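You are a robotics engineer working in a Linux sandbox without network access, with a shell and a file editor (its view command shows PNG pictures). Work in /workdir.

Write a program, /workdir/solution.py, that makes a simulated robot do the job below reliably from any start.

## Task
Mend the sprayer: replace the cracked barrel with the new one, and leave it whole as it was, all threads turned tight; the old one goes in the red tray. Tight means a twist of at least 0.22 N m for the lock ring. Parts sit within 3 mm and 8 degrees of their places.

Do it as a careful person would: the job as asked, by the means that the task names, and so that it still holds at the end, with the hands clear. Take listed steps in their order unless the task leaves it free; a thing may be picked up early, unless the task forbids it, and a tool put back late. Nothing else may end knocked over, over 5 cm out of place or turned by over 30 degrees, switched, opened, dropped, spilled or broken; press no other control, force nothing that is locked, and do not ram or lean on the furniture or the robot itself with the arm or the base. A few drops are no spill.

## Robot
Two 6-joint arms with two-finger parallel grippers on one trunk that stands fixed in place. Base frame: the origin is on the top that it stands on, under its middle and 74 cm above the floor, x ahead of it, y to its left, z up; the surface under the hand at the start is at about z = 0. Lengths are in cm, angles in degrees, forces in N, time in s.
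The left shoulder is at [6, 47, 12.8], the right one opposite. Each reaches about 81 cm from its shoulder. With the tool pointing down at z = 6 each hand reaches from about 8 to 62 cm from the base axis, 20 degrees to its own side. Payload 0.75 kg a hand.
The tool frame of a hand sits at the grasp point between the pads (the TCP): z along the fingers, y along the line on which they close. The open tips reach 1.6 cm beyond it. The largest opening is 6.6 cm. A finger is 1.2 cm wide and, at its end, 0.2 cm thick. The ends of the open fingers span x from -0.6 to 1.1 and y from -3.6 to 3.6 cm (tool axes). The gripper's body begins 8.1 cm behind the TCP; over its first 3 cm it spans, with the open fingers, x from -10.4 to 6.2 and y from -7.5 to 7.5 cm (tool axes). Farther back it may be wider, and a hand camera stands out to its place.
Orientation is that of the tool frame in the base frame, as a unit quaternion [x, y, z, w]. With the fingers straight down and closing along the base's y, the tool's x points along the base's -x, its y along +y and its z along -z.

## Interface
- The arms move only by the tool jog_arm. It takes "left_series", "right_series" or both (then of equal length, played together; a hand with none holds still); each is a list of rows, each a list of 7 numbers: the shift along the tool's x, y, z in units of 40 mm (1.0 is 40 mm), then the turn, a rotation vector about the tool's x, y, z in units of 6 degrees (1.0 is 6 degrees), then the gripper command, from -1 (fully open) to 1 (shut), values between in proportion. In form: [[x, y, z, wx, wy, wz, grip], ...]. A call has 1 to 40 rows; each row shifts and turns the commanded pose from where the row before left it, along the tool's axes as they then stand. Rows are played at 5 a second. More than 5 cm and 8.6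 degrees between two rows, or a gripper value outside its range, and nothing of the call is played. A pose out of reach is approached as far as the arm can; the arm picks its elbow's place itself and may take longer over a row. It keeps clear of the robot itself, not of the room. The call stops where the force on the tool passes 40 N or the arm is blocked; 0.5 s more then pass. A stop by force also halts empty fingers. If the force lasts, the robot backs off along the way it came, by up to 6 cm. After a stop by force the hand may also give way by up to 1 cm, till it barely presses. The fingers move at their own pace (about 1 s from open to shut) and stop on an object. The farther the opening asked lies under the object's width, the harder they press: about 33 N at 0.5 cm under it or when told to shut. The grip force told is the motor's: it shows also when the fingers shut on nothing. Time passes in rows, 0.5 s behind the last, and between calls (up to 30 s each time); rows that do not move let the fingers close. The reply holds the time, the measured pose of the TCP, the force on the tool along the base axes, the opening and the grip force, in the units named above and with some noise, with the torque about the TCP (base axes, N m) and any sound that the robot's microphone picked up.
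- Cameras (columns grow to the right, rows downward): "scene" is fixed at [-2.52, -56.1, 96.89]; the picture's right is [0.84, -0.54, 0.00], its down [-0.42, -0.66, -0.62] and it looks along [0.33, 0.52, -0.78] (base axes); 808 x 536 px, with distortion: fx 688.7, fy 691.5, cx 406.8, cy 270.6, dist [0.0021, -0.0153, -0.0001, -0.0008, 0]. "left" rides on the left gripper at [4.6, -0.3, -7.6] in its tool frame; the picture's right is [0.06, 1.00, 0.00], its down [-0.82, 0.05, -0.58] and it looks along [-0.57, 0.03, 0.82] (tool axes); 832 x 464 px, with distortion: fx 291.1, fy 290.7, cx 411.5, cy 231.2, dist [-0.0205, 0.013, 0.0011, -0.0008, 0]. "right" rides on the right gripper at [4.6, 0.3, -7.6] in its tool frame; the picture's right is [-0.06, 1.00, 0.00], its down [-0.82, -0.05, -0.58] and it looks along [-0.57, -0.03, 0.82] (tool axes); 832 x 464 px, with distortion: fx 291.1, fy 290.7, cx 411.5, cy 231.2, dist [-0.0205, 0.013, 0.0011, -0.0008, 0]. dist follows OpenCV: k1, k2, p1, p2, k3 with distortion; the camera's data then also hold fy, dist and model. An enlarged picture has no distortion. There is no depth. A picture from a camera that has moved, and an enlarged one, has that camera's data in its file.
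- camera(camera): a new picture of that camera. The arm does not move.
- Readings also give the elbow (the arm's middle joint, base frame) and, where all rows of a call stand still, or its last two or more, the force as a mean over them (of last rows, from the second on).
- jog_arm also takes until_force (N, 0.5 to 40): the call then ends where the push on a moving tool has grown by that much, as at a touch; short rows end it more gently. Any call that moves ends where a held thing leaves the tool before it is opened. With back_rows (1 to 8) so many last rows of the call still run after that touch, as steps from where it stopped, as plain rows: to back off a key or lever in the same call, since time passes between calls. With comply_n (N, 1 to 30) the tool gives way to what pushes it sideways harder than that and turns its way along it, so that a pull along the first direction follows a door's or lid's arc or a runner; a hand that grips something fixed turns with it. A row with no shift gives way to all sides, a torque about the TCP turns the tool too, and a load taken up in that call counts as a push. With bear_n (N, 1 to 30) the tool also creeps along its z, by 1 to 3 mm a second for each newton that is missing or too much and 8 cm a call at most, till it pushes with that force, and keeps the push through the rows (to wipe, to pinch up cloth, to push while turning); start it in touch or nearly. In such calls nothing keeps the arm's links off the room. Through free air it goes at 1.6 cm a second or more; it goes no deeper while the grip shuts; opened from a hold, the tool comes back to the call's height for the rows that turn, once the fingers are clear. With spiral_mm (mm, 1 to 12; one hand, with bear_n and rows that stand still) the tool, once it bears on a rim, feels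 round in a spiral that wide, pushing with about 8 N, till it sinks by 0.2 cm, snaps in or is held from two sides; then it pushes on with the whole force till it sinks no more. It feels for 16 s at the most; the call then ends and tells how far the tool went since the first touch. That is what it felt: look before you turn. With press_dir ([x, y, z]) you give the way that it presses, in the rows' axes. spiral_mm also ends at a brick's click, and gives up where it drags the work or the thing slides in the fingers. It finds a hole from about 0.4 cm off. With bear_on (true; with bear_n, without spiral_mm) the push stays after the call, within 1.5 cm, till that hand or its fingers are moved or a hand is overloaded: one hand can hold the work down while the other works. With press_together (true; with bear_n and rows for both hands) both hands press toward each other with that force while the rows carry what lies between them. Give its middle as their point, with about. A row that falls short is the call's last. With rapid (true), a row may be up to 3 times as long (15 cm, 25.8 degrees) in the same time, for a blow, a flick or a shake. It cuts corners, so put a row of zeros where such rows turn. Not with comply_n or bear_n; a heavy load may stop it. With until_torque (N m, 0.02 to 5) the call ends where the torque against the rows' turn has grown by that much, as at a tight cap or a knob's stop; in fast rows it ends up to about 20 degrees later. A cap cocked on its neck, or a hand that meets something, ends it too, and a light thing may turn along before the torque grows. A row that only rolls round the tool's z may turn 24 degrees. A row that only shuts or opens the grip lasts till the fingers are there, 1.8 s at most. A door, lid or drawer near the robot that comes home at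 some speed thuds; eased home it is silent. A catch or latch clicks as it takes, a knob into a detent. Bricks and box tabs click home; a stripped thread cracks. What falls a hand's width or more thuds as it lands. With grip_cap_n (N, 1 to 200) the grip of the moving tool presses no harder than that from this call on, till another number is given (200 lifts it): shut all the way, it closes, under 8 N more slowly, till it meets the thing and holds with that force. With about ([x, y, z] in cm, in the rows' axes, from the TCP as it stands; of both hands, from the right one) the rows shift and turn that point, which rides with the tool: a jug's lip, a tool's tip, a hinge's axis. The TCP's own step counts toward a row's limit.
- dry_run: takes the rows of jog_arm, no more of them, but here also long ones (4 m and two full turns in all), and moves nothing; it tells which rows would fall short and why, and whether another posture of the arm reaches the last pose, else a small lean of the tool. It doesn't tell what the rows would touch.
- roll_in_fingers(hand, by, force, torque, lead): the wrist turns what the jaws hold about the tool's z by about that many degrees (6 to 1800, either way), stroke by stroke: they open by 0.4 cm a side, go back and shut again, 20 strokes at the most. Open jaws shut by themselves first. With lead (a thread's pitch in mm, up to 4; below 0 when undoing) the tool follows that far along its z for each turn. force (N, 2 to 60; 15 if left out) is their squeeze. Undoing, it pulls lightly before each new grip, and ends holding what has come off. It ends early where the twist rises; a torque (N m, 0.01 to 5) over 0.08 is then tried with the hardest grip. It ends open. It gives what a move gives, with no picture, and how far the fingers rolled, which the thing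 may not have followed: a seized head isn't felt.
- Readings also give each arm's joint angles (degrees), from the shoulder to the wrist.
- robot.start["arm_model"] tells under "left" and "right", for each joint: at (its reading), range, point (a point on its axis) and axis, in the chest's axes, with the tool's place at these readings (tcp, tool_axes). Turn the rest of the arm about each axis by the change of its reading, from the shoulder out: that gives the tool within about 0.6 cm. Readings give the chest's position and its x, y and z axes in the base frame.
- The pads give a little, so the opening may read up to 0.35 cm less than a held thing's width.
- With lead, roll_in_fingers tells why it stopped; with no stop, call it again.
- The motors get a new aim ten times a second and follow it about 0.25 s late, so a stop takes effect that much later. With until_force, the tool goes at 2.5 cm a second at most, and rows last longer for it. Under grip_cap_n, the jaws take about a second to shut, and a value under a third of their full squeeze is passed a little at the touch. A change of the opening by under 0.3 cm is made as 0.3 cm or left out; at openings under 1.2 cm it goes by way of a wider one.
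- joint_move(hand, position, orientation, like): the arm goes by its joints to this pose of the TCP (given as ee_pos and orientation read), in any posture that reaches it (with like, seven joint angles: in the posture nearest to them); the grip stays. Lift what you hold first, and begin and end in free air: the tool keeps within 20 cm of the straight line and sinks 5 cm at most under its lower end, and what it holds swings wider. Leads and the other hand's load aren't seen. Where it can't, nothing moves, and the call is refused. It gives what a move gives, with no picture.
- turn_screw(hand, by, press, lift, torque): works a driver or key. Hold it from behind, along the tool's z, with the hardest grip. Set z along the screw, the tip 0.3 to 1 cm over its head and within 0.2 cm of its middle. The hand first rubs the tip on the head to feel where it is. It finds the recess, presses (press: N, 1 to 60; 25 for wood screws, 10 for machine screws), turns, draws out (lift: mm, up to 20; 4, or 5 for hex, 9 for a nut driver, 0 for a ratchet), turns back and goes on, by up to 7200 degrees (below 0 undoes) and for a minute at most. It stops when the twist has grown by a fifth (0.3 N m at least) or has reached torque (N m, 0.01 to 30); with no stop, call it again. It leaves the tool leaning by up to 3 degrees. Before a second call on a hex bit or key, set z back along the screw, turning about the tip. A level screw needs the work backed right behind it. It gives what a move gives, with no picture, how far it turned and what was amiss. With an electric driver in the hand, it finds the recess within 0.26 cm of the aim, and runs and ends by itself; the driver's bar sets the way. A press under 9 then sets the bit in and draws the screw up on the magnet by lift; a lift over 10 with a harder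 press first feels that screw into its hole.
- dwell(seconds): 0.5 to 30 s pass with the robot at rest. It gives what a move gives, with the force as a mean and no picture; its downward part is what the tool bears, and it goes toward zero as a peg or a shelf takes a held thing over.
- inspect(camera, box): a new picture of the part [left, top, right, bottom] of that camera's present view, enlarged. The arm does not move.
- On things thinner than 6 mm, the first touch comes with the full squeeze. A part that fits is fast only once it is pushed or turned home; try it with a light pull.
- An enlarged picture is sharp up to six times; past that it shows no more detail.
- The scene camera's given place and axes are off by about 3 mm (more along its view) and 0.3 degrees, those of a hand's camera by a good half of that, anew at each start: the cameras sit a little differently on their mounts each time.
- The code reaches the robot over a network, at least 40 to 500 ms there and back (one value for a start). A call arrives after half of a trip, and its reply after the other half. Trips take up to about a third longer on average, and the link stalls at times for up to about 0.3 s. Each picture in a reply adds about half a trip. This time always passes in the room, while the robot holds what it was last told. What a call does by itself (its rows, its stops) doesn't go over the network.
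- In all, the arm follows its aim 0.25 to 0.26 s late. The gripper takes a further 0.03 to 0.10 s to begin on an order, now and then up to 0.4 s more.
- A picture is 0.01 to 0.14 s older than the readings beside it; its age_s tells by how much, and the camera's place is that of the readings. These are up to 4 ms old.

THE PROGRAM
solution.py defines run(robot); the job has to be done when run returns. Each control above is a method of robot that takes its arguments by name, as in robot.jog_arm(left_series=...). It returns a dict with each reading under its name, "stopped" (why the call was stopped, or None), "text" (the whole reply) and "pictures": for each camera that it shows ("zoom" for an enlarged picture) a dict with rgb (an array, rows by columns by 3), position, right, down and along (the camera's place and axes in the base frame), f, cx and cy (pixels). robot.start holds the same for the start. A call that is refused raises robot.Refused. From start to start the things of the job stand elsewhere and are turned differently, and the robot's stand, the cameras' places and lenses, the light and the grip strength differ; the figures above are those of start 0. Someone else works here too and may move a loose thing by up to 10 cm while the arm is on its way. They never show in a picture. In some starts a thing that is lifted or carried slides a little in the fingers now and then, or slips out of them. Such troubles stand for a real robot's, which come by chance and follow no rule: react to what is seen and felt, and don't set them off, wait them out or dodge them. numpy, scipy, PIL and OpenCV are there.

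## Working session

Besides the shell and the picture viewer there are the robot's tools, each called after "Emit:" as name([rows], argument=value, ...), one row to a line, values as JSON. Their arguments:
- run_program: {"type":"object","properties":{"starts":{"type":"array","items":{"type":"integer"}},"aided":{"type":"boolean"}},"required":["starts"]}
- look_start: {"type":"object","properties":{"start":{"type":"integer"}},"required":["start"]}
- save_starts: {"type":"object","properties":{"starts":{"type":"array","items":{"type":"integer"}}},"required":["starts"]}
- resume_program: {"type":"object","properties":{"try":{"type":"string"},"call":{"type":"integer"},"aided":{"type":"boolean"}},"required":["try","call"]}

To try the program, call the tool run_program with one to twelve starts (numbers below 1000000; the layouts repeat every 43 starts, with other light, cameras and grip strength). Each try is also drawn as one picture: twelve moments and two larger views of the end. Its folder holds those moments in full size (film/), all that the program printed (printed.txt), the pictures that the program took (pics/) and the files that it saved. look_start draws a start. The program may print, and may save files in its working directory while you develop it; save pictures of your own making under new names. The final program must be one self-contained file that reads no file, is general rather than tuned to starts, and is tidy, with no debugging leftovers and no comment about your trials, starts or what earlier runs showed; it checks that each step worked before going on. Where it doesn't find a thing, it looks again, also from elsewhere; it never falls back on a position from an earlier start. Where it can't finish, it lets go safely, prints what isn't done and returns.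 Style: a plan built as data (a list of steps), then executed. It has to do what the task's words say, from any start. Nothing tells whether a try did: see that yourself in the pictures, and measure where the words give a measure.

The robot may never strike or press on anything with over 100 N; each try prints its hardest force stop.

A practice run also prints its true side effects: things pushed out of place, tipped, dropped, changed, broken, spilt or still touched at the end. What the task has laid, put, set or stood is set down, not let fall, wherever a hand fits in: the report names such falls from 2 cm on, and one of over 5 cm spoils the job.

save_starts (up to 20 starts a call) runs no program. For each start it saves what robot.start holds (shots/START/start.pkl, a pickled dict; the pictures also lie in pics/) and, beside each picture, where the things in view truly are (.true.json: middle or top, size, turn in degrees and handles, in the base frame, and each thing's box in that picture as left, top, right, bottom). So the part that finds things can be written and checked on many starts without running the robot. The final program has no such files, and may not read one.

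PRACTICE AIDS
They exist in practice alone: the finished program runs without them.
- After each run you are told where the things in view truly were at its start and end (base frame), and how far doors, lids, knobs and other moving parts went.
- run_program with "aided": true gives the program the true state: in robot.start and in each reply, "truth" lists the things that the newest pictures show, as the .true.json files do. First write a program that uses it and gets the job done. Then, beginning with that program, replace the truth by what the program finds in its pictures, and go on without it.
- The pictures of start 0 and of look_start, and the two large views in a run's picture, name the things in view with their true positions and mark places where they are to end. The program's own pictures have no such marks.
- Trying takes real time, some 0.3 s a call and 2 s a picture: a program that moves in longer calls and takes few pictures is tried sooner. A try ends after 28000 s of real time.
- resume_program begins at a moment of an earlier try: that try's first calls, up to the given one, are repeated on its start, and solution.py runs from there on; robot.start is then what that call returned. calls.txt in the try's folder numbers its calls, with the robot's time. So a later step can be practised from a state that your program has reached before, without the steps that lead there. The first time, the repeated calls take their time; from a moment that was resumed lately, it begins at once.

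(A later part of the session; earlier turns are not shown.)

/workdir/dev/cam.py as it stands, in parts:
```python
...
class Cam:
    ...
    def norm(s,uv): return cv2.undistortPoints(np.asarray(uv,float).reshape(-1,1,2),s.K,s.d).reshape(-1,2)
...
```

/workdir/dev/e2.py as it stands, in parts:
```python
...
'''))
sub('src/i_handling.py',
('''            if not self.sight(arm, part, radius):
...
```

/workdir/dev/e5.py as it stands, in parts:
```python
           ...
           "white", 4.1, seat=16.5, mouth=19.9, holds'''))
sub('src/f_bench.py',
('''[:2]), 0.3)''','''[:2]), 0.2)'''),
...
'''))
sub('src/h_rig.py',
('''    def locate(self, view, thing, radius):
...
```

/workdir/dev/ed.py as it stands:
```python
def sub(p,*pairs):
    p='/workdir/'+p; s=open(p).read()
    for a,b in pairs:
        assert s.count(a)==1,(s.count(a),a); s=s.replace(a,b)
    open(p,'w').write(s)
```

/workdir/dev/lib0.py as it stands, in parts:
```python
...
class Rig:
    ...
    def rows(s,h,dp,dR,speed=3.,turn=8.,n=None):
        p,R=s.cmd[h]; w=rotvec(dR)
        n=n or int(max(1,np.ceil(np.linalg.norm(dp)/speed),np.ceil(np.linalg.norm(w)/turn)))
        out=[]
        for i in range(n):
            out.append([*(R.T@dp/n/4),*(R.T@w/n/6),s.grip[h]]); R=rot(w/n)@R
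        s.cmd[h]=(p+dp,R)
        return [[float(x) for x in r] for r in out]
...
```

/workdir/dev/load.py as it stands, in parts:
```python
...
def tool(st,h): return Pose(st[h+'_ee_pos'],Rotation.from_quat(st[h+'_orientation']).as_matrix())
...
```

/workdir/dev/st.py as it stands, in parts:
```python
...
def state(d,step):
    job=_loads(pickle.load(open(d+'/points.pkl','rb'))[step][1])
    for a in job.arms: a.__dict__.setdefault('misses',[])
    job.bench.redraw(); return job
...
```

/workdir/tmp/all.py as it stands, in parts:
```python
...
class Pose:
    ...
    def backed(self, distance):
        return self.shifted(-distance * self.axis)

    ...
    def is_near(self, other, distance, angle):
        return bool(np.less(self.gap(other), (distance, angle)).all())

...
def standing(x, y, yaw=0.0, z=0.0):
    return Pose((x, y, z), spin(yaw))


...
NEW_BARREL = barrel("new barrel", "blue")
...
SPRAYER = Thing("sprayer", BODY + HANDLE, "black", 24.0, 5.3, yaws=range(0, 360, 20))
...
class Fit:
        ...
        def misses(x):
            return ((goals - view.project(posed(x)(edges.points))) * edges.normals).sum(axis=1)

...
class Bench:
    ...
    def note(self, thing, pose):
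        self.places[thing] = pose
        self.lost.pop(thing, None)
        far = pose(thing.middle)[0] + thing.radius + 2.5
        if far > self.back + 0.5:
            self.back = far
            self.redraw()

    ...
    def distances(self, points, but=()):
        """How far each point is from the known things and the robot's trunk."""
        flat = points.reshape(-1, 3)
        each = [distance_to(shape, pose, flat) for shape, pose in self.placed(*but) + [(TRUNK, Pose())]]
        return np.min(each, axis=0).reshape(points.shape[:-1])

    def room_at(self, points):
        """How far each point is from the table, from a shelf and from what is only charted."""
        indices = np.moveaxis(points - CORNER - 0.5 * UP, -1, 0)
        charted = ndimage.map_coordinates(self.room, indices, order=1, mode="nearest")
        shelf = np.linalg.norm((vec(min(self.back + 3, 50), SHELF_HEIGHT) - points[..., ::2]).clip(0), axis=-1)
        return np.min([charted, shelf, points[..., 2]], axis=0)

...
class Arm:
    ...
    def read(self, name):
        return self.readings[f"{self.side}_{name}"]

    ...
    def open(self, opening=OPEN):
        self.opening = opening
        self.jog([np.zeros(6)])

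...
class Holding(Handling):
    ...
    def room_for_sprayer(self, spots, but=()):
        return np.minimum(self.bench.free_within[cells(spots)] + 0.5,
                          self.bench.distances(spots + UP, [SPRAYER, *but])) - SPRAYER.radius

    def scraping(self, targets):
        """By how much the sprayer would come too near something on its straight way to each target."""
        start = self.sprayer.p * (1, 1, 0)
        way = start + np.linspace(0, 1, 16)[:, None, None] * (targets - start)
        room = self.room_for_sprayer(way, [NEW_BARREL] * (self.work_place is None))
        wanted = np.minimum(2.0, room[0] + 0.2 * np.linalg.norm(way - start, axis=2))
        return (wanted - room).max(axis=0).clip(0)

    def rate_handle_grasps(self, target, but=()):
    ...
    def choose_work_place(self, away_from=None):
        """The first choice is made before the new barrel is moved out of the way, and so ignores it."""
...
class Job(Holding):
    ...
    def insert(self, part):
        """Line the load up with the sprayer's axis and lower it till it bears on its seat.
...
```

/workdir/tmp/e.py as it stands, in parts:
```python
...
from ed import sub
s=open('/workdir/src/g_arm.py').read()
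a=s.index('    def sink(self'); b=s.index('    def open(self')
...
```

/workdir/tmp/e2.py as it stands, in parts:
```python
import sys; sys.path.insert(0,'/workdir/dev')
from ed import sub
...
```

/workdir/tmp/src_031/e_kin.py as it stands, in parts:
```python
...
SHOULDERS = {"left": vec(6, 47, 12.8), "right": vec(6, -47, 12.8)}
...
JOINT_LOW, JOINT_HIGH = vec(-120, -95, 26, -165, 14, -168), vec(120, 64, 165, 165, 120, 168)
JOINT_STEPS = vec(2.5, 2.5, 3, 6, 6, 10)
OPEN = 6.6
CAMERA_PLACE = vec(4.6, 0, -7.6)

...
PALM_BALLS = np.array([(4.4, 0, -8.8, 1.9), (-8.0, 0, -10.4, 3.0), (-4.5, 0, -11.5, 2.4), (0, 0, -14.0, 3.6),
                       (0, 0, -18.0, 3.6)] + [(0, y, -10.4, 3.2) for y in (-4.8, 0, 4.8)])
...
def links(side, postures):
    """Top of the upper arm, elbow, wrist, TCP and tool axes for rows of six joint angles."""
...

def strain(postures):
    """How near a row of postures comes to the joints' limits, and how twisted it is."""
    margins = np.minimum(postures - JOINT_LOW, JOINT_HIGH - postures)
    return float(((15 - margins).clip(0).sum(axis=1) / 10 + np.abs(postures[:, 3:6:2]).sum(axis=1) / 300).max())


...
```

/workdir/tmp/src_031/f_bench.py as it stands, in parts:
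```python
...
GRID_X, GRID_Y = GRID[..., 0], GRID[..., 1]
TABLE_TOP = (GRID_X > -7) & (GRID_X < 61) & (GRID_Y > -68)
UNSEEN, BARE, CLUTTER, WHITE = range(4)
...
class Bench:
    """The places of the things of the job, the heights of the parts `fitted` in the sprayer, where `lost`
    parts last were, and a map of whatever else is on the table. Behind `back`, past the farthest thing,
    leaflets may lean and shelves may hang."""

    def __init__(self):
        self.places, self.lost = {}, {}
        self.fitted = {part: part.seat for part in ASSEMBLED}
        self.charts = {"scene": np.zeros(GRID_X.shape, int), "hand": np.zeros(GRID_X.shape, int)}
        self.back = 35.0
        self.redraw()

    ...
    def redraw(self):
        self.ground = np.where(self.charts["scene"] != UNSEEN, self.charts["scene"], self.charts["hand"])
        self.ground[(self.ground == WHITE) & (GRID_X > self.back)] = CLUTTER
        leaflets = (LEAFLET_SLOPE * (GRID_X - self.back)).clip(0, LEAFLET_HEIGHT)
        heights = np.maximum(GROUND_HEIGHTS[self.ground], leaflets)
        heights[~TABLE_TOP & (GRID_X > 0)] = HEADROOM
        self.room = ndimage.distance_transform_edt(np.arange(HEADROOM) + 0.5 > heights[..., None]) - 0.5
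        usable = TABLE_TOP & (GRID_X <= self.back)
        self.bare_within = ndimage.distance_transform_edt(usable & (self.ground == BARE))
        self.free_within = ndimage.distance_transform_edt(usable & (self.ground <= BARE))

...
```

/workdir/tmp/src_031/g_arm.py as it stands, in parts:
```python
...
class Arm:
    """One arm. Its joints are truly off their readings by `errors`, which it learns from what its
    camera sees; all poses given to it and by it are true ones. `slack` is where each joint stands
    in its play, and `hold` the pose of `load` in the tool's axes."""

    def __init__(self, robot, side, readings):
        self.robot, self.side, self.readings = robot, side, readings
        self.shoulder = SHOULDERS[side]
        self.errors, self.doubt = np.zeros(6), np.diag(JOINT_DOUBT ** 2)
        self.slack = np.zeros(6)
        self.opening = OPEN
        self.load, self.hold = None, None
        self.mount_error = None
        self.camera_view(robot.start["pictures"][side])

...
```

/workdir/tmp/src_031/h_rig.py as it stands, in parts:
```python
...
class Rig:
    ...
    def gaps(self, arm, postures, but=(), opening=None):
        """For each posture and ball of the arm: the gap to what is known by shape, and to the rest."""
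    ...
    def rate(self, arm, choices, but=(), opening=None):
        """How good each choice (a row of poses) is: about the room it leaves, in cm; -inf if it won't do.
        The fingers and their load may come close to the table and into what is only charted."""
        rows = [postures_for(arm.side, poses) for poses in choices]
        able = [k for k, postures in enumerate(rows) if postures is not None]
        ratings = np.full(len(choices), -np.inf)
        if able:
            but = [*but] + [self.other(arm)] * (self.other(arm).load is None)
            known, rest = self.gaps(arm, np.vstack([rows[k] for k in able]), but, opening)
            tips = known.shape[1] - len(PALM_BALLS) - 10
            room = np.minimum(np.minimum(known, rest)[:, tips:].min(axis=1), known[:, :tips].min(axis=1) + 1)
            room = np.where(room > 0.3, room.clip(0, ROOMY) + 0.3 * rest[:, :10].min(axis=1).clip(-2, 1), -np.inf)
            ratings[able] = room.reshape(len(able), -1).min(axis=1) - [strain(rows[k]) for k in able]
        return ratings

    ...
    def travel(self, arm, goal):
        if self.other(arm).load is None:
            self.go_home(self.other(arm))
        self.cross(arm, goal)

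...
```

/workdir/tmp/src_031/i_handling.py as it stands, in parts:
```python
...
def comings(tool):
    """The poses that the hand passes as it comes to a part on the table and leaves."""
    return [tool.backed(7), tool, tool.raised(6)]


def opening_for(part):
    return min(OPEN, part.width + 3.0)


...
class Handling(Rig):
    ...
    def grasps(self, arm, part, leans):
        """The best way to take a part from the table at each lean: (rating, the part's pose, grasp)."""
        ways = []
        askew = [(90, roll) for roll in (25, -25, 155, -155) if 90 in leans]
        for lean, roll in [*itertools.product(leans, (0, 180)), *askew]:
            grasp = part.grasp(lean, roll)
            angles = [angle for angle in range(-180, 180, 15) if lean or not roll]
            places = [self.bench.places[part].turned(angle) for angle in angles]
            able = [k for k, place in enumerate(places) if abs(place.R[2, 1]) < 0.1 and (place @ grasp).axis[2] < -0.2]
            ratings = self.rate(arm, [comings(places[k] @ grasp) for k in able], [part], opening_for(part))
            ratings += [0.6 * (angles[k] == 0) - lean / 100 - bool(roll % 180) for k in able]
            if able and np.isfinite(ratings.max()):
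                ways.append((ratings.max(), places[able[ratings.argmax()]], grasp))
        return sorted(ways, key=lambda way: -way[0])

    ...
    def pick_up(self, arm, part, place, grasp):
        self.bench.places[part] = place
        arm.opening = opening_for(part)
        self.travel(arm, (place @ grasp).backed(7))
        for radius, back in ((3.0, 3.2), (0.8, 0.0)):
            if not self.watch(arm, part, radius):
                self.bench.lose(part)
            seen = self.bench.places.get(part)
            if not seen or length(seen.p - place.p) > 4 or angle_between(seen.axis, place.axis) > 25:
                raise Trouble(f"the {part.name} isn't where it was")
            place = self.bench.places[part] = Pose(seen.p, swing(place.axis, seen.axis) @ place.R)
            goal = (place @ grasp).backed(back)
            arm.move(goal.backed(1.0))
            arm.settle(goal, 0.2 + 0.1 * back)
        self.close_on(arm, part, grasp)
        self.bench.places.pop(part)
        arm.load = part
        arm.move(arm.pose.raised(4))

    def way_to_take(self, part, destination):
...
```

```bash
cd /workdir; cat dev/tail.py; cat dev/r31.py; cat src/a_geom.py
```

```text
# ======================= development harness (never part of the final program) =======================
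import io as _io, pickle as _pk, time as _tm, glob as _gl, traceback as _tb, sys as _sys
np.set_printoptions(precision=2, suppress=True, linewidth=200)
_G = globals()
_THINGS = {t.name: t for t in (SPRAYER, TRAY, OLD_BARREL, NEW_BARREL, RING, PLUNGER, CUP)}
_TN = {SPRAYER: 'hand sprayer', TRAY: 'red tray', OLD_BARREL: 'cracked barrel', NEW_BARREL: 'barrel', RING: 'lock ring', PLUNGER: 'pump plunger', CUP: 'dosing cup'}
class _S: robot = None; job = None; depth = 0; fits = []; pic = -1; truth = {}; t0 = _tm.time()
class _Rec:
    def __init__(s, robot, n0=0):
        s.r = robot; s.start = robot.start; s.Refused = robot.Refused; s.n = n0; s.log = []; s.time = robot.start.get('time', 0)
    def __getattr__(s, name):
        f = getattr(s.r, name)
        def g(**kw):
            s.n += 1
            try: r = f(**kw)
            except s.Refused as e:
                s.log.append((s.n, name, kw, str(e))); _p('REFUSED', name, e); raise
            s.time = r.get('time', s.time)
            c = {k: v for k, v in r.items() if k != 'pictures'}
            c['pictures'] = {k: {**p, 'rgb': cv2.imencode('.png', np.asarray(p['rgb']), [cv2.IMWRITE_PNG_COMPRESSION, 1])[1]} for k, p in (r.get('pictures') or {}).items()}
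            if c['pictures']:
                _S.pic = s.n; _S.truth = {t['name']: t for t in r.get('truth') or []}
            s.log.append((s.n, name, kw, c))
            extra = [l for l in r['text'].split('\n') if l and not l.startswith(('left_', 'right_', 'chest', 'time')) and 'joints allow' not in l and not l.startswith('stops so far')]
            if extra and name not in ('camera', 'inspect'): _p('  NOTE', name, extra)
            return r
        return g
_TR = []
def _p(*a): _TR.append(' '.join(map(str, ('%3d %6.1f %s' % (_S.robot.n, _S.robot.time, ' ' * _S.depth), *a))))
_print = print
def _print2(*a):
    _p('PRINT', *a)
    if not str(a[0]).startswith('done'): _print(*a)
def _f(x):
    if isinstance(x, Pose): return '<%s y%.0f t%.1f>' % (x.p, x.yaw, x.tilt)
    if isinstance(x, Thing): return x.name
    if isinstance(x, Arm): return x.side[0].upper()
    if isinstance(x, Fit): return 'q%.2f s%.2f %s' % (x.quality, x.share, _f(x.pose))
    if isinstance(x, View): return 'view'
    if isinstance(x, float): return '%.2f' % x
    if isinstance(x, (list, tuple)): return '[' + ' '.join(map(_f, x)) + ']'
    return str(x)
def _trace(cls, name, after=None, enter=True):
    if not hasattr(cls, name): return
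    f = getattr(cls, name)
    def g(self, *a, **k):
        if enter: _p(name, *map(_f, ((self,) if isinstance(self, Arm) else ()) + a))
        _S.depth += 1; n = _S.robot.n
        try: r = f(self, *a, **k)
        except Exception as e:
            if not hasattr(e, 'told'):
                _p('TROUBLE', e); e.told = 1
                if not isinstance(e, Trouble): print('BUG', _tb.format_exc())
            raise
        finally: _S.depth -= 1
        if after: after(self, r, _S.robot.n - n, *a, **k)
        return r
    setattr(cls, name, g)
def _state(arm): return '%s w%.2f F%s tw%.2f q6 %.1f' % (arm.pose.p, arm.read('grip_width'), np.array(arm.read('contact_force')), arm.twist, arm.posture[5])
def _tr(thing):
    t = _S.truth.get(_TN[thing])
    return 'TRUE %s y%.0f t%d' % (t['centre'], t['yaw'], t.get('tilt', 0)) if t else ''
def _mid(thing, pose): return pose(vec(.12, 0, 7.9) if thing is SPRAYER else thing.middle)
_fo = fit_outline
def fit_outline(view, shape, guess, pivot, freedom, radius, others=()):
    r = _fo(view, shape, guess, pivot, freedom, radius, others)
    if not _S.__dict__.get('hunting'): _keep(view, shape, guess, r, others, (pivot, freedom, radius))
    return r
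def _keep(view, shape, guess, r, others, args):
    _S.fits.append(dict(n=_S.pic, cam=view.pose, blocked=cv2.imencode('.png', view.blocked_at.clip(0, 255).astype(np.uint8))[1], shape=shape, guess=guess, fit=r, others=others, args=args))
_hunt = Bench.hunt
def _hunt2(self, view, thing, within):
    _S.hunting = True; t = _tm.time()
    try: r = _hunt(self, view, thing, within)
    finally: _S.hunting = False
    _p('hunt', thing.name, _f(r), '%.1fs' % (_tm.time() - t)); _keep(view, self.shape(thing), r.pose, r, self.placed(thing), None); return r
Bench.hunt = _hunt2
for _n in 'survey remove discard install tighten unscrew keep_in_tray put_sprayer_back hold_sprayer take_for find pick_up set_down park bring slide grip_in_sprayer lift_out ring_comes_off eases_to take_handle insert recover look_for stand_afresh put_in_tray give_up let_go_of_sprayer'.split(): _trace(Job, _n)
_trace(Job, 'cross', lambda s, r, n, arm, goal: _p('travel', _f(arm), _f(goal), 'off', arm.pose.p - goal.p, '%.1f' % arm.pose.gap(goal)[1], 'q', arm.posture.round()), False)
_trace(Job, 'locate', lambda s, r, n, view, thing, radius, **k: _p('locate', thing.name, 'm%.2f q%.2f s%.2f' % (r.merit, r.quality, r.share), _mid(thing, r.pose), 'y%.1f t%.1f' % (r.pose.yaw, r.pose.tilt), _tr(thing)), False)
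def _hold(s, r, n, arm, view, **k):
    F = [f['fit'] for f in _S.fits if f['n'] == _S.pic and f['shape'] is arm.load.shape]; b = min(F, key=lambda f: length(f.pose.p - arm.load_pose.p))
    _p('hold', 'q%.2f s%.2f /%d' % (b.quality, b.share, len(F)), 'foot', arm.hold.p, 'axis', arm.hold.axis * 57.3, 'mid', _mid(arm.load, arm.load_pose), _tr(arm.load), 'h %.2f' % (s.sprayer.inverse() @ arm.load_pose).p[2])
_trace(Job, 'check_hold', _hold, False)
_trace(Job, 'spot_in_sprayer', lambda s, r, n, view, part: _p('spot', part.name, s.bench.fitted.get(part), ' '.join('q%.2f h%.2f t%.0f;' % (f['fit'].quality, s.sprayer.inverse()(f['fit'].pose(part.middle))[2] - part.middle[2], f['fit'].pose.tilt) for f in _S.fits if f['n'] == _S.pic and f['shape'] is part.shape), _tr(part)), False)
_trace(Job, 'is_in_tray', lambda s, r, n, part: _p('in tray', r, s.bench.places[TRAY].inverse()(s.bench.places[part](part.middle))), False)
_trace(Job, 'tightening_stroke', lambda s, r, n, fr: _p('stroke', r, 'wound %.0f' % s.wound, np.array(fr)), False)
_trace(Job, 'choose_work_place', lambda s, r, n, *a, **k: _p('work place', _f(s.work_place), 'back', s.bench.back), False)
_trace(Arm, 'learn', lambda s, r, n, *a: _p('errors', _f(s), s.errors), False)
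_trace(Arm, 'settle', lambda s, r, n, goal, *a, **k: _p('settle', _f(s), n, 'calls off', s.pose.p - goal.p, '%.1f' % s.pose.gap(goal)[1]), False)
for _n in ('shut', 'open', 'roll', 'bear'): _trace(Arm, _n, (lambda _n: lambda s, r, n, *a, **k: _p(_n, _f(s), _f([x for x in a if not isinstance(x, np.ndarray)]), _f(r), _state(s)))(_n), False)
class _P(_pk.Pickler):
    def persistent_id(s, o):
        if isinstance(o, Thing): return ('thing', o.name)
        if isinstance(o, _Rec): return ('robot', '')
        if isinstance(o, type) and _G.get(o.__name__) is o and o.__module__ == __name__: return ('class', o.__name__)
    def reducer_override(s, o):
        if type(o).__module__ == __name__ and not isinstance(o, type) and hasattr(o, '__dict__'): return (object.__new__, (type(o),), {k: v for k, v in o.__dict__.items() if k not in ('room',)})
        return NotImplemented
class _U(_pk.Unpickler):
    def persistent_load(s, i): return _THINGS[i[1]] if i[0] == 'thing' else _S.robot if i[0] == 'robot' else _G[i[1]]
def _dumps(o): b = _io.BytesIO(); _P(b).dump(o); return b.getvalue()
def _loads(b): return _U(_io.BytesIO(b)).load()
def run(robot):
    points = {}; _G['print'] = _print2
    if RESUME:
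        n, blob = _pk.load(open(RESUME[0] + '/points.pkl', 'rb'))[RESUME[1]]
        _S.robot = _Rec(robot, n); job = _loads(blob); job.bench.redraw()
    else:
        _S.robot = _Rec(robot); job = Job(_S.robot); job.left.readings.pop('pictures', 0); _p('mounts', job.left.mount_error, job.right.mount_error)
    first = RESUME[1] if RESUME else 0
    def marked(k, action):
        def g(job, *a):
            job.left.readings.pop('pictures', 0)
            if k not in points: points[k] = (_S.robot.n, _dumps(job))
            _p('=== STEP', k, PLAN[k][0], 'real %.0f s' % (_tm.time() - _S.t0))
            return getattr(job, action.__name__)(*a) if action.__name__ != 'g' else action(job, *a)
        return g
    try:
        carry_out(job, [(st[0], marked(k, st[1]), *st[2:]) for k, st in enumerate(PLAN)][first:UPTO])
        if 'experiment' in _G: experiment(job)
    except Exception: print(_tb.format_exc())
    finally:
        _p('END real %.0f s cpu %.0f s' % (_tm.time() - _S.t0, _tm.process_time()))
        open('trace.txt', 'w').write('\n'.join(_TR) + '\n'); _pk.dump(points, open('points.pkl', 'wb')); _pk.dump(_S.robot.log, open('calls.pkl', 'wb')); open('fits.pkl', 'wb').write(_dumps(_S.fits))
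from load import *
d='/workdir/runs/032_start%s/pics/'%sys.argv[1]; lo,hi=int(sys.argv[2]),int(sys.argv[3])
st=start(0); cams={h:tool(st,h).inverse()@View(st['pictures'][h]).pose for h in('left','right')}
ims=[];labels=[]
for f in sorted(glob.glob(d+'*.json')):
    n=int(f.split('/')[-1][:3]); h=f.split('_')[-1][:-5]
    if not lo<=n<=hi or h not in ('left','right','scene'): continue
    j=json.load(open(f))
    if h!='scene':
        P=Pose(j['position'],Rotation.from_matrix(np.array([j['right'],j['down'],j['along']]).T).as_matrix())@cams[h].inverse()
        print(n,h,P.p,'tilt %.1f'%P.tilt,posture_for(h,P))
    if len(sys.argv)<5 or str(n) in sys.argv[4:]: ims.append(cv2.imread(f[:-4]+'png')); labels.append(str(n))
sheet(ims,'/workdir/tmp/a.png',4,416,labels)
"""Replace the cracked barrel of a hand sprayer's pump.

Things are found by drawing their outlines onto the cameras' pictures. The right hand slides the sprayer
to where the left can work on it from above, and steadies it by the handle. The left hand takes the pump
apart, stands the old barrel in the red tray and puts the pump together with the new one. PLAN, at the
end, lists the steps.
"""

import itertools

import cv2
import numpy as np
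from scipy import ndimage
from scipy.sparse.csgraph import dijkstra
from scipy.spatial.distance import cdist
from scipy.spatial.transform import Rotation

UP = np.array([0.0, 0.0, 1.0])


# ---------------------------------------------------------------- geometry (cm, degrees)

def vec(*values):
    return np.array(values, float)


def unit(v):
    return v / (np.linalg.norm(v, axis=-1, keepdims=True) + 1e-12)


def length(v):
    return float(np.linalg.norm(v))


def turn(rotation_vector):
    return cv2.Rodrigues(np.radians(np.asarray(rotation_vector, float)))[0]


def turn_of(matrix):
    return Rotation.from_matrix(matrix).as_rotvec(degrees=True)


def spin(angle):
    return turn([0, 0, angle])


def bearing(v):
    return float(np.degrees(np.arctan2(v[1], v[0])))


def angle_between(a, b):
    return float(np.degrees(np.arctan2(length(np.cross(a, b)), np.dot(a, b))))


def swing(a, b):
    """The shortest rotation that takes direction a to direction b."""
    return turn(unit(np.cross(a, b)) * angle_between(a, b))


class Pose:
    """A place and a set of axes. `a @ b` chains poses, `a(points)` maps points."""

    def __init__(self, p=(0, 0, 0), R=None):
        self.p = np.array(p, float)
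        self.R = np.eye(3) if R is None else R

    def __call__(self, points):
        return np.asarray(points, float) @ self.R.T + self.p

    def __matmul__(self, other):
        return Pose(self(other.p), self.R @ other.R)

    def inverse(self):
        return Pose(-self.p @ self.R, self.R.T)

    def shifted(self, step):
        return Pose(self.p + step, self.R)

    def raised(self, height):
        return self.shifted(height * UP)

    def turned(self, angle):
        return Pose(self.p, self.R @ spin(angle))

    def backed(self, distance):
        return self.shifted(-distance * self.axis)

    def toward(self, other, share):
        return Pose(self.p + share * (other.p - self.p),
                    turn(share * turn_of(other.R @ self.R.T)) @ self.R)

    def gap(self, other):
        return length(other.p - self.p), length(turn_of(other.R @ self.R.T))

    def is_near(self, other, distance, angle):
        return bool(np.less(self.gap(other), (distance, angle)).all())

    @property
    def axis(self):
        return self.R[:, 2]

    @property
    def yaw(self):
        return bearing(self.R[:, 0])

    @property
    def tilt(self):
        return angle_between(self.axis, UP)


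def standing(x, y, yaw=0.0, z=0.0):
    return Pose((x, y, z), spin(yaw))


def pointing(heading, pitch=90.0, roll=0.0):
    """Tool axes with the fingers toward `heading`, `pitch` below level, the camera underneath."""
    return spin(heading) @ turn([0, pitch + 90, 0]) @ spin(roll)
```

```bash
cd /workdir; cp -r src tmp/src_034; cd dev; cat > /tmp/e1.py <<'EOF'
import sys; sys.path.insert(0,'/workdir/dev')
from ed import sub
sub('src/e_kin.py',
('''def strain(postures):
    """How near a row of postures comes to the joints' limits, and how twisted it is."""
    margins = np.minimum(postures - JOINT_LOW, JOINT_HIGH - postures)
    return float(((15 - margins).clip(0).sum(axis=1) / 10 + np.abs(postures[:, 3:6:2]).sum(axis=1) / 300).max())
''','''def strain(side, postures):
    """How near each posture comes to the joints' limits and brings the palm to the shoulder, and how twisted it is."""
    margins = np.minimum(postures - JOINT_LOW, JOINT_HIGH - postures)
    tcp, axes = links(side, postures)[3:]
    palm = tcp[:, None] + PALM_BALLS[1:, :3] @ axes.transpose(0, 2, 1)
    room = (np.linalg.norm(palm - SHOULDERS[side], axis=2) - PALM_BALLS[1:, 3]).min(axis=1)
    return ((15 - margins).clip(0).sum(axis=1) / 10 + 2 * (SHOULDER_ROOM - room).clip(0)
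            + np.abs(postures[:, 3:6:2]).sum(axis=1) / 300)
'''),
('''OPEN = 6.6
''','''SHOULDER_ROOM = 12.0  # the robot won't bring a palm much nearer to its shoulder
OPEN = 6.6
'''))
sub('src/h_rig.py',
('''            known, rest = self.gaps(arm, np.vstack([rows[k] for k in able]), but, opening)
''','''            postures = np.vstack([rows[k] for k in able])
            known, rest = self.gaps(arm, postures, but, opening)
'''),
('''            ratings[able] = room.reshape(len(able), -1).min(axis=1) - [strain(rows[k]) for k in able]
''','''            ratings[able] = (room.reshape(len(able), -1).min(axis=1)
                             - strain(arm.side, postures).reshape(len(able), -1).max(axis=1))
'''))
sub('src/g_arm.py',
('''    in its play, and `hold` the pose of `load` in the tool's axes."""''','''    in its play, `hold` the pose of `load` in the tool's axes, and `misses` the poses where a pick failed."""'''),
('''        self.load, self.hold = None, None
''','''        self.load, self.hold, self.misses = None, None, []
'''))
sub('src/i_handling.py',
('''            ratings = self.rate(arm, [comings(places[k] @ grasp) for k in able], [part], opening_for(part))
            ratings += [0.6 * (angles[k] == 0) - lean / 100 - bool(roll % 180) for k in able]
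''','''            tools = [places[k] @ grasp for k in able]
            ratings = self.rate(arm, [comings(tool) for tool in tools], [part], opening_for(part))
            ratings += [0.6 * (angles[k] == 0) - lean / 100 - bool(roll % 180) for k in able]
            ratings -= [2 * sum(tool.is_near(miss, 3, 28) for miss in arm.misses) for tool in tools]
'''),
('''        arm.opening = opening_for(part)
        self.travel(arm, (place @ grasp).backed(7))
''','''        arm.opening = opening_for(part)
        arm.misses.append(place @ grasp)
        self.travel(arm, (place @ grasp).backed(7))
'''),
('''        self.bench.places.pop(part)
        arm.load = part
''','''        self.bench.places.pop(part)
        arm.misses.pop()
        arm.load = part
'''))
sub('src/f_bench.py',
('''        self.ground[(self.ground == WHITE) & (GRID_X > self.back)] = CLUTTER
''','''        wide_bare = ndimage.binary_opening(self.ground == BARE, np.ones((5, 5))) & TABLE_TOP
        depths = (wide_bare * GRID_X).max(axis=0)[np.abs(GRID_Y[0] - 10) < 30]
        self.back = max(self.back, np.percentile(depths, 25) - 4)
        self.ground[(self.ground == WHITE) & (GRID_X > self.back)] = CLUTTER
'''),
('''Behind `back`, past the farthest thing,
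    leaflets may lean and shelves may hang."""''','''Behind `back`, past the farthest thing
    and most of the bare table, leaflets may lean and shelves may hang."""'''))
EOF
python3 /tmp/e1.py; awk 'length>120' ../src/*.py; cat ../src/c_parts.py; cat r24.py; ls ../runs | tr '\n' ' '
```

```text
PAINTS = {  # tones (see View), counted from the table's
    "table": (0.0, 0.0, 0.0),
    "cream": (0.08, 0.05, -0.08),
    "frosted": (0.04, -0.02, -0.05),
    "white": (0.17, -0.02, 0.0),
    "black": (-0.47, 0.04, -0.02),
    "orange": (-0.06, 0.72, -0.38),
    "yellow": (0.0, 0.1, -1.0),
    "brass": (-0.16, 0.27, -0.8),
    "blue": (-0.25, -0.26, 0.4),
    "brown": (-0.33, 0.26, -0.36),
    "maroon": (-0.4, 0.3, 0.0),
    "red": (-0.18, 0.9, 0.0),
    "hollow": (0.0, 0.0, 0.0),  # a bore may show any tone
}
PAD = vec(0.15, 0, 0.8)  # where the fingers take a part, in the tool's axes
PAINT_NAMES = list(PAINTS)
PAINT_TONES = np.array(list(PAINTS.values()))
HOLLOW = PAINT_NAMES.index("hollow")


class Thing:
    """Something on the table. Its shape stands on the origin of its own frame."""

    convincing = 0.8  # the merit of a fit that needs no second try

    def __init__(self, name, shape, paint, height, radius, yaws=(0,)):
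        self.name, self.shape, self.paint, self.yaws = name, shape, paint, yaws
        self.height, self.radius, self.middle = height, radius, height / 2 * UP

    def ways_to_rest(self, x, y):
        return [standing(x, y, yaw) for yaw in self.yaws]

    def guesses(self, pose):
        """The poses to start from for a thing that was last seen in this one."""
        return [pose.turned(angle) for angle in (0, 8, -8, 18, -18)]

    def second_guesses(self, pose, eye):
        return []


class Part(Thing):
    """A round part of the pump. `seat` is the height of its foot in the sprayer, `mouth` that of the rim
    it goes past, and `gate` that at which the fit gets close, if it is lower. In its seat it is seen to lean
    by less than `askew`. `holds` gives, for each lean of the fingers from its axis, the height at which
    they take it. `width` is the opening read when it is held."""

    convincing = 0.86

    def __init__(self, name, shape, paint, height, seat, mouth, holds, width, squeeze, gate=None, askew=6.0):
        super().__init__(name, shape, paint, height, max(solid.ra for solid in shape))
        self.seat, self.mouth, self.holds, self.width, self.squeeze = seat, mouth, holds, width, squeeze
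        self.gate, self.askew = gate or mouth, askew
        ends = min(0.7 * self.radius, height / 2)
        self.balls = np.array([(0, 0, z, self.radius) for z in np.linspace(ends, height - ends, 4)])

    def grasp(self, lean=0, roll=0):
        """The tool's pose in the part's frame."""
        R = pointing(0, 90 - lean, roll)
        return Pose(self.holds[lean] * UP - R @ PAD, R)

    def hold_after(self, grasp):
        """Its pose in the tool's axes once the fingers have shut, which turns it square to them."""
        R = swing(grasp.R[:, 1], grasp.R[:, 1] * (1, 1, 0)) @ grasp.R
        return Pose(grasp(PAD) - R @ PAD, R).inverse()

    def level(self, tilt):
        """The height of its middle as it stands or lies on the table."""
        return (self.radius + self.width / 2) / 2 if 45 < abs(tilt) < 135 else self.height / 2

    def resting(self, x, y, tilt=0.0, yaw=0.0):
        """On the table with its middle over (x, y): upright, lying (tilt 90) or upside down."""
        R = spin(yaw) @ turn([0, tilt, 0])
        return Pose(vec(x, y, self.level(tilt)) - R @ self.middle, R)

    def ways_to_rest(self, x, y):
        lying = [self.resting(x, y, 90, yaw) for yaw in np.arange(0, 360, 22.5)]
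        return [self.resting(x, y), self.resting(x, y, 180)] + lying

    def guesses(self, pose):
        return [pose]

    def second_guesses(self, pose, eye):
        """Poses on the table that look much like this one from `eye`, either way round: gloss can mislead a fit."""
        ray = pose(self.middle) - eye
        grounded = pose.shifted(ray * (self.level(pose.tilt) - pose(self.middle)[2]) / min(ray[2], -1))
        ways = grounded, grounded @ Pose(2 * self.middle, turn([0, 180, 0]))
        return [way.shifted(spin(137 * k) @ (0.3 * np.sqrt(k), 0, 0)) for k in range(12) for way in ways]


def bore(height, radius):
    return lathe("hollow", (height - 0.02, radius), (height + 0.02, radius))


def barrel(name, paint):
    shape = (lathe("maroon", (0, 1.33), (0.3, 1.33))
             + lathe(paint, (0.3, 1.44), (8.55, 1.44), (8.55, 1.95), (8.85, 1.95), (8.85, 1.5), (10.6, 1.5))
             + bore(10.6, 1.1))
    holds = {0: 10.1, 15: 10.25, 25: 10.35, 45: 5.0, 55: 5.2, 65: 5.5, 75: 5.8, 90: 5.0, 125: 5.0}
    return Part(name, shape, paint, 10.6, seat=7.3, mouth=15.8, holds=holds, width=2.75, squeeze=200)


OLD_BARREL = barrel("cracked barrel", "brown")
NEW_BARREL = barrel("new barrel", "blue")
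RING = Part("lock ring",
            lathe("black", (0, 2.72), (1.8, 2.72), (1.8, 2.05), (2.6, 2.05)) + bore(0, 2.17) + bore(2.6, 1.53),
            "black", 2.6, seat=14.6, mouth=17.9, holds={0: 1.25, 35: 1.2, 55: 1.2, 90: 1.0, 125: 1.0, 145: 1.0},
            width=5.25, squeeze=200)
PLUNGER = Part("plunger",
               lathe("orange", (0, 1.05), (0.65, 1.05)) + lathe("cream", (0.65, 0.47), (7.1, 0.47))
               + lathe("orange", (7.1, 1.42), (8.65, 1.42), (9.0, 1.27)), "orange", 9.0,
               seat=10.9, mouth=17.9, holds={0: 8.2, 45: 8.0, 55: 8.0, 65: 8.0, 75: 8.0, 90: 8.0, 125: 7.9},
               width=2.68, squeeze=200)
CUP = Part("dosing cup",
           lathe("frosted", (0, 2.5), (4.1, 2.19)) + lathe("white", (4.1, 2.19), (4.11, 2.19)) + bore(0, 2.35),
           "white", 4.1, seat=16.5, mouth=19.9, holds={0: 1.9, 35: 2.0, 45: 2.0, 55: 2.0, 90: 2.0, 125: 2.0, 135: 2.0},
           width=4.65, squeeze=10, gate=17.2, askew=2.8)
ASSEMBLED = [OLD_BARREL, RING, PLUNGER, CUP]

# The sprayer's handle points along its x.
HANDLE_BAR = vec(8.85, 0.0, 9.3)
HANDLE = [
    Cone((2.6, 0, 13.55), (7.65, 0, 13.55), 0.8, 0.8, "black"),
    Cone((7.65, 0, 13.45), (8.75, 0, 12.25), 0.8, 0.8, "black"),
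    Cone((8.85, 0, 6.0), (8.85, 0, 12.25), 0.8, 0.8, "black"),
]
BODY = (lathe("black", (0, 4.9), (0.65, 4.9))
        + lathe("cream", (0.65, 5.3), (9.4, 5.3), (10.6, 5.03), (11.6, 3.9), (12.5, 2.6))
        + lathe("black", (12.5, 2.83), (14.4, 2.83), (14.4, 2.1), (15.8, 2.1))
        + [Block((4.56, -0.7, 14.3), (7.86, 0.7, 14.76), "orange"),
           Cone((-2.6, 0, 13.55), (-7.6, 0, 13.55), 0.51, 0.51, "black"),
           Cone((-7.6, 0, 13.55), (-8.9, 0, 13.55), 0.64, 0.64, "brass"),
           Cone((-8.9, 0, 13.55), (-9.75, 0, 13.55), 0.64, 0.23, "brass"),
           Cone((0, -2.7, 13.5), (0, -3.5, 13.5), 0.45, 0.45, "yellow"),
           Cone((0, -3.5, 13.5), (0, -3.9, 13.5), 0.72, 0.72, "yellow")])
SPRAYER = Thing("sprayer", BODY + HANDLE, "black", 24.0, 5.3, yaws=range(0, 360, 20))
TRAY = Thing("red tray",
             [Block((-5, -6, 0), (5, 6, 2.4), "red"), Block((-3.5, -7.5, 0), (3.5, 7.5, 2.4), "red")]
             + [Cone((x, y, 0), (x, y, 2.4), 1.5, 1.5, "red") for x in (-3.5, 3.5) for y in (-6, 6)],
             "red", 2.4, 5.0, yaws=range(0, 180, 15))
TRAY_FLOOR = 0.4
HANDLE_WIDTH = 1.4
FACET = 30  # the barrels have twelve sides, and a corner toward the handle
THREAD_PITCH, THREAD_TURN = 0.3, 720
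"""planner-only Monte Carlo of bring() for fallen parts. r24.py seed n"""
import os,sys
os.environ['OMP_NUM_THREADS']='1'; os.environ['OPENBLAS_NUM_THREADS']='1'
exec(open("load.py").read()); RESUME=UPTO=None
_t=open('tail.py').read(); exec(_t[:_t.index('class _Rec')]); exec('class _Rec: pass'); exec(_t[_t.index('class _P('):_t.index('def run(')])
class PJ(Job):
    def pick_up(s,arm,part,place,grasp):
        s.story.append('%s%d'%(arm.side[0].upper(),round(180-angle_between(grasp.axis,UP)))); s.bench.places.pop(part); arm.load=part; arm.hold=grasp.inverse()
        s.set(arm,(place@grasp).raised(4))
    def set(s,arm,P):
        q=posture_for(arm.side,P); assert q is not None
        arm.readings[arm.side+'_joint angles']=np.insert((q-arm.errors)*MIRRORS[arm.side],2,0); T=tool_at(arm.side,q-arm.errors)
        arm.readings[arm.side+'_ee_pos']=T.p; arm.readings[arm.side+'_orientation']=Rotation.from_matrix(T.R).as_quat()
    def park(s,arm,haste=0.):
        pl=s.parking(arm,arm.load,arm.hold,haste)[1]
        if pl is None: raise Trouble('no room')
        s.bench.places[arm.load]=as_it_rests(arm.load,pl); arm.load=None; s.story.append('(%.0f,%.0f t%.0f)'%(*pl.p[:2],pl.tilt)); s.home(arm)
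    def home(s,arm): s.set(arm,Pose(arm.shoulder*(1,1,0)+(23,0,33),pointing(0)))
    def let_go_of_sprayer(s):
        if s.right.load is SPRAYER: s.right.load=None; s.home(s.right); s.story.append('letgo')
    def find(s,part,arms=None): s.bench.note(part,s.bench.lost[part])
    def hold_sprayer(s,away_from=None):
        if s.right.load is SPRAYER: return
        s.choose_work_place(away_from); r=s.rate_handle_grasps(s.work_place)
        if not np.isfinite(r.max()): raise Trouble('no handle')
        s.story.append('slide%.0f'%length(s.work_place.p[:2]-s.sprayer.p[:2])); s.bench.places[SPRAYER]=s.work_place; s.set(s.right,s.work_place@HANDLE_GRASPS[r.argmax()]); s.right.load=SPRAYER
rng=np.random.default_rng(int(sys.argv[1])); runs=sorted(glob.glob('/workdir/runs/024_*')); bad=[]; N=int(sys.argv[2]); tot={}
for k in range(N):
    d=runs[rng.integers(len(runs))]; P=pickle.load(open(d+'/points.pkl','rb')); step,part=[(8,NEW_BARREL),(9,RING),(11,PLUNGER),(12,CUP)][k%4]
    if step not in P: continue
    job=_loads(P[step][1]); job.__class__=PJ; job.bench.redraw(); job.story=[]; b=job.bench; was=b.places.pop(part); job.home(job.left)
    while True:
        c=was.p+rng.random()*(job.sprayer.p-was.p)+np.r_[rng.normal(0,7,2),0]; tilt=rng.choice([90,90,90,180,0] if part in(CUP,RING) else [90])
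        pose=part.resting(*c[:2],tilt,rng.uniform(0,360)); ce=pose(part.balls[:,:3])
        if b.distances(ce).min()>part.radius*.8 and b.free_within[cells(ce)].min()>1 and ce[:,0].min()>-3: break
    b.places[part]=pose; t0=time.time(); o=None
    for attempt in range(3):
        try: job.bring(part); o='ok'; break
        except Trouble as e: o=str(e); job.story.append('!')
    tot.setdefault(part.name,[]).append(o=='ok')
    if o!='ok' or '-v' in sys.argv: print(d[-7:],part.name,c[:2].round(),'t%d y%.0f'%(tilt,bearing(pose.axis)),'gap %.1f'%(b.distances(ce,[part]).min()-part.radius),o,' '.join(job.story),'%.0fs'%(time.time()-t0),flush=True)
print({k:'%d/%d'%(sum(v),len(v)) for k,v in tot.items()})
002_start0 003_start0 004_start0 005_start0 006_start0 007_start0 008_start0 009_start0 010_start0 011_start0 012_start0 013_start0 014_start0 015_start0 016_start0 016_start1 016_start5 017_start0 018_start0 018_start1 018_start10 018_start11 018_start2 018_start3 018_start4 018_start5 018_start6 018_start7 018_start8 018_start9 019_start4 020_start4 021_start0 021_start1 021_start11 021_start12 021_start13 021_start15 021_start17 021_start2 021_start3 021_start4 021_start5 021_start9 022_start4 023_start12 023_start14 023_start15 023_start16 023_start17 023_start18 023_start19 023_start4 023_start49 023_start50 023_start51 023_start53 024_start16 024_start44 024_start45 024_start46 024_start47 024_start48 024_start50 024_start51 024_start53 024_start55 024_start58 024_start60 025_start43 025_start46 025_start47 025_start50 025_start52 025_start54 025_start56 025_start57 025_start58 025_start59 025_start61 025_start62 026_start50 027_start101 027_start103 027_start104 027_start87 027_start88 027_start89 027_start91 027_start92 027_start94 027_start96 027_start97 027_start98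 028_start87 029_start87 030_start104 031_start129 031_start130 031_start131 031_start134 031_start138 031_start141 031_start142 031_start143 031_start144 031_start146 031_start147 031_start148 032_start20 032_start21 032_start22 032_start23 032_start24 032_start25 032_start26 032_start27 032_start28 032_start29 032_start30 032_start31 033_start22 033_start26 033_start27 033_start30 034_start30 
```

```bash
cd /workdir/dev; cat > r32.py <<'EOF'
"""planner Monte Carlo of choose_work_place: r32.py seed n"""
exec(open('st.py').read())
rng=np.random.default_rng(int(sys.argv[1])); N=int(sys.argv[2])
ds=sorted(glob.glob('/workdir/runs/031_*')+glob.glob('/workdir/runs/033_*')+glob.glob('/workdir/runs/027_*')+glob.glob('/workdir/runs/025_*'))
ok=0
for k in range(N):
    d=ds[rng.integers(len(ds))]; job=state(d,1); b=job.bench; S=job.sprayer
    for _ in range(200):
        p=S.p+np.r_[rng.normal(0,3,2),0]; yaw=rng.uniform(-170,-5); P=standing(*p[:2],yaw)
        pts=P(np.array([(8.85,0,6),(8.85,0,12),(-8,0,13.5)]))
        if job.room_for_sprayer(P.p[None])[0]>0 and b.distances(pts,[SPRAYER]).min()>2.5 and b.room_at(pts).min()>1.5: break
    else: continue
    b.note(SPRAYER,P); t=time.time()
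    try:
        job.choose_work_place(); W=job.work_place; r=job.rate_handle_grasps(W,[NEW_BARREL]); ok+=1
        if '-v' in sys.argv or r.max()<0 : print(d[-12:],P.p[:2].round(),'%.0f'%yaw,'back %.0f'%b.back,'->',W.p[:2].round(),'%.0f'%W.yaw,'r %.1f'%r.max(),'scr %.1f'%job.scraping(W.p[None])[0],'%.0fs'%(time.time()-t),flush=True)
    except Trouble as e: print(d[-12:],P.p[:2].round(1),'%.0f'%yaw,'back %.0f'%b.back,'FAIL','%.0fs'%(time.time()-t),flush=True)
print(ok,'of',N)
EOF
(timeout 550 python3 r32.py 1 70 > /tmp/o1.txt 2>&1 &) ; timeout 550 python3 r32.py 2 70 > /tmp/o2.txt 2>&1; sleep 10; cat /tmp/o1.txt /tmp/o2.txt
```

```text
/027_start91 [34.   9.3] -33 back 42 FAIL 11s
031_start147 [32. -7.] -40 back 40 -> [14.  3.] -5 r -1.8 scr 0.0 4s
/027_start88 [42.6 -3.3] -8 back 51 FAIL 9s
/033_start22 [25.  5.] -29 back 41 -> [22.  9.] -29 r -0.6 scr 0.0 10s
/025_start58 [17. -4.] -86 back 35 -> [14.  7.] -86 r -0.1 scr 0.0 4s
031_start144 [19. -3.] -157 back 35 -> [16.  7.] -122 r -1.2 scr 0.0 7s
/025_start57 [27. -7.] -62 back 36 -> [22.  9.] -62 r -0.1 scr 0.0 6s
/025_start56 [31. 10.] -36 back 45 -> [28. 13.] -36 r -0.6 scr 0.0 14s
027_start104 [27. -8.] -135 back 40 -> [16.  3.] -135 r -0.6 scr 0.1 1s
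/027_start94 [26.  1.] -40 back 35 -> [26. 11.] -40 r -1.5 scr 0.0 16s
031_start146 [21.3  0.4] -9 back 37 FAIL 11s
/025_start46 [35. -7.] -64 back 43 -> [24.  9.] -64 r -0.1 scr 0.0 5s
/027_start91 [31.8  5.1] -5 back 40 FAIL 7s
/025_start59 [36.  3.] -44 back 44 -> [32. 15.] -44 r -1.4 scr 0.0 10s
/025_start50 [25.  1.] -164 back 41 -> [30. 13.] -164 r -0.6 scr 2.8 14s
/025_start54 [ 18.6 -19.3] -138 back 40 FAIL 9s
031_start130 [22.  5.] -13 back 44 -> [20.  9.] -13 r -0.5 scr 0.0 9s
/027_start88 [44. -6.] -42 back 52 -> [36. 19.] -42 r -1.4 scr 0.0 5s
027_start101 [17.  2.] -30 back 35 -> [16.  7.] -30 r -0.3 scr 0.0 2s
031_start143 [21. -3.] -33 back 36 -> [20.  9.] -33 r -0.6 scr 0.0 3s
/033_start27 [33.1  7. ] -17 back 46 FAIL 11s
031_start143 [24.1 -1.7] -8 back 36 FAIL 10s
031_start129 [34.  6.] -39 back 45 -> [28. 13.] -39 r -0.9 scr 0.0 15s
/027_start91 [27.  6.] -24 back 40 -> [26. 11.] -24 r -1.2 scr 0.0 14s
/027_start92 [21. -0.] -169 back 46 -> [22.  5.] -169 r -4.1 scr 1.9 14s
031_start148 [30.9  1. ] -12 back 39 FAIL 11s
/025_start56 [28.  4.] -10 back 45 -> [24. 11.] -10 r -1.1 scr 0.0 10s
/027_start94 [20.  2.] -152 back 35 -> [28. 11.] -152 r -0.5 scr 0.0 14s
/025_start61 [31. -5.] -50 back 40 -> [22.  5.] -50 r -1.0 scr 1.1 2s
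/025_start57 [29. -3.] -52 back 37 -> [26. 11.] -52 r -1.0 scr 0.2 10s
/033_start26 [23.6 -8.8] -9 back 39 FAIL 9s
031_start146 [25.1 -0.8] -12 back 37 FAIL 8s
027_start104 [32. -2.] -61 back 40 -> [14.  3.] -26 r -0.1 scr 0.0 1s
/033_start26 [20. -9.] -140 back 39 -> [12.  7.] -70 r -1.1 scr 1.0 4s
/025_start47 [ 19. -14.] -117 back 46 -> [14.  7.] -117 r -0.5 scr 0.0 2s
65 of 70
```

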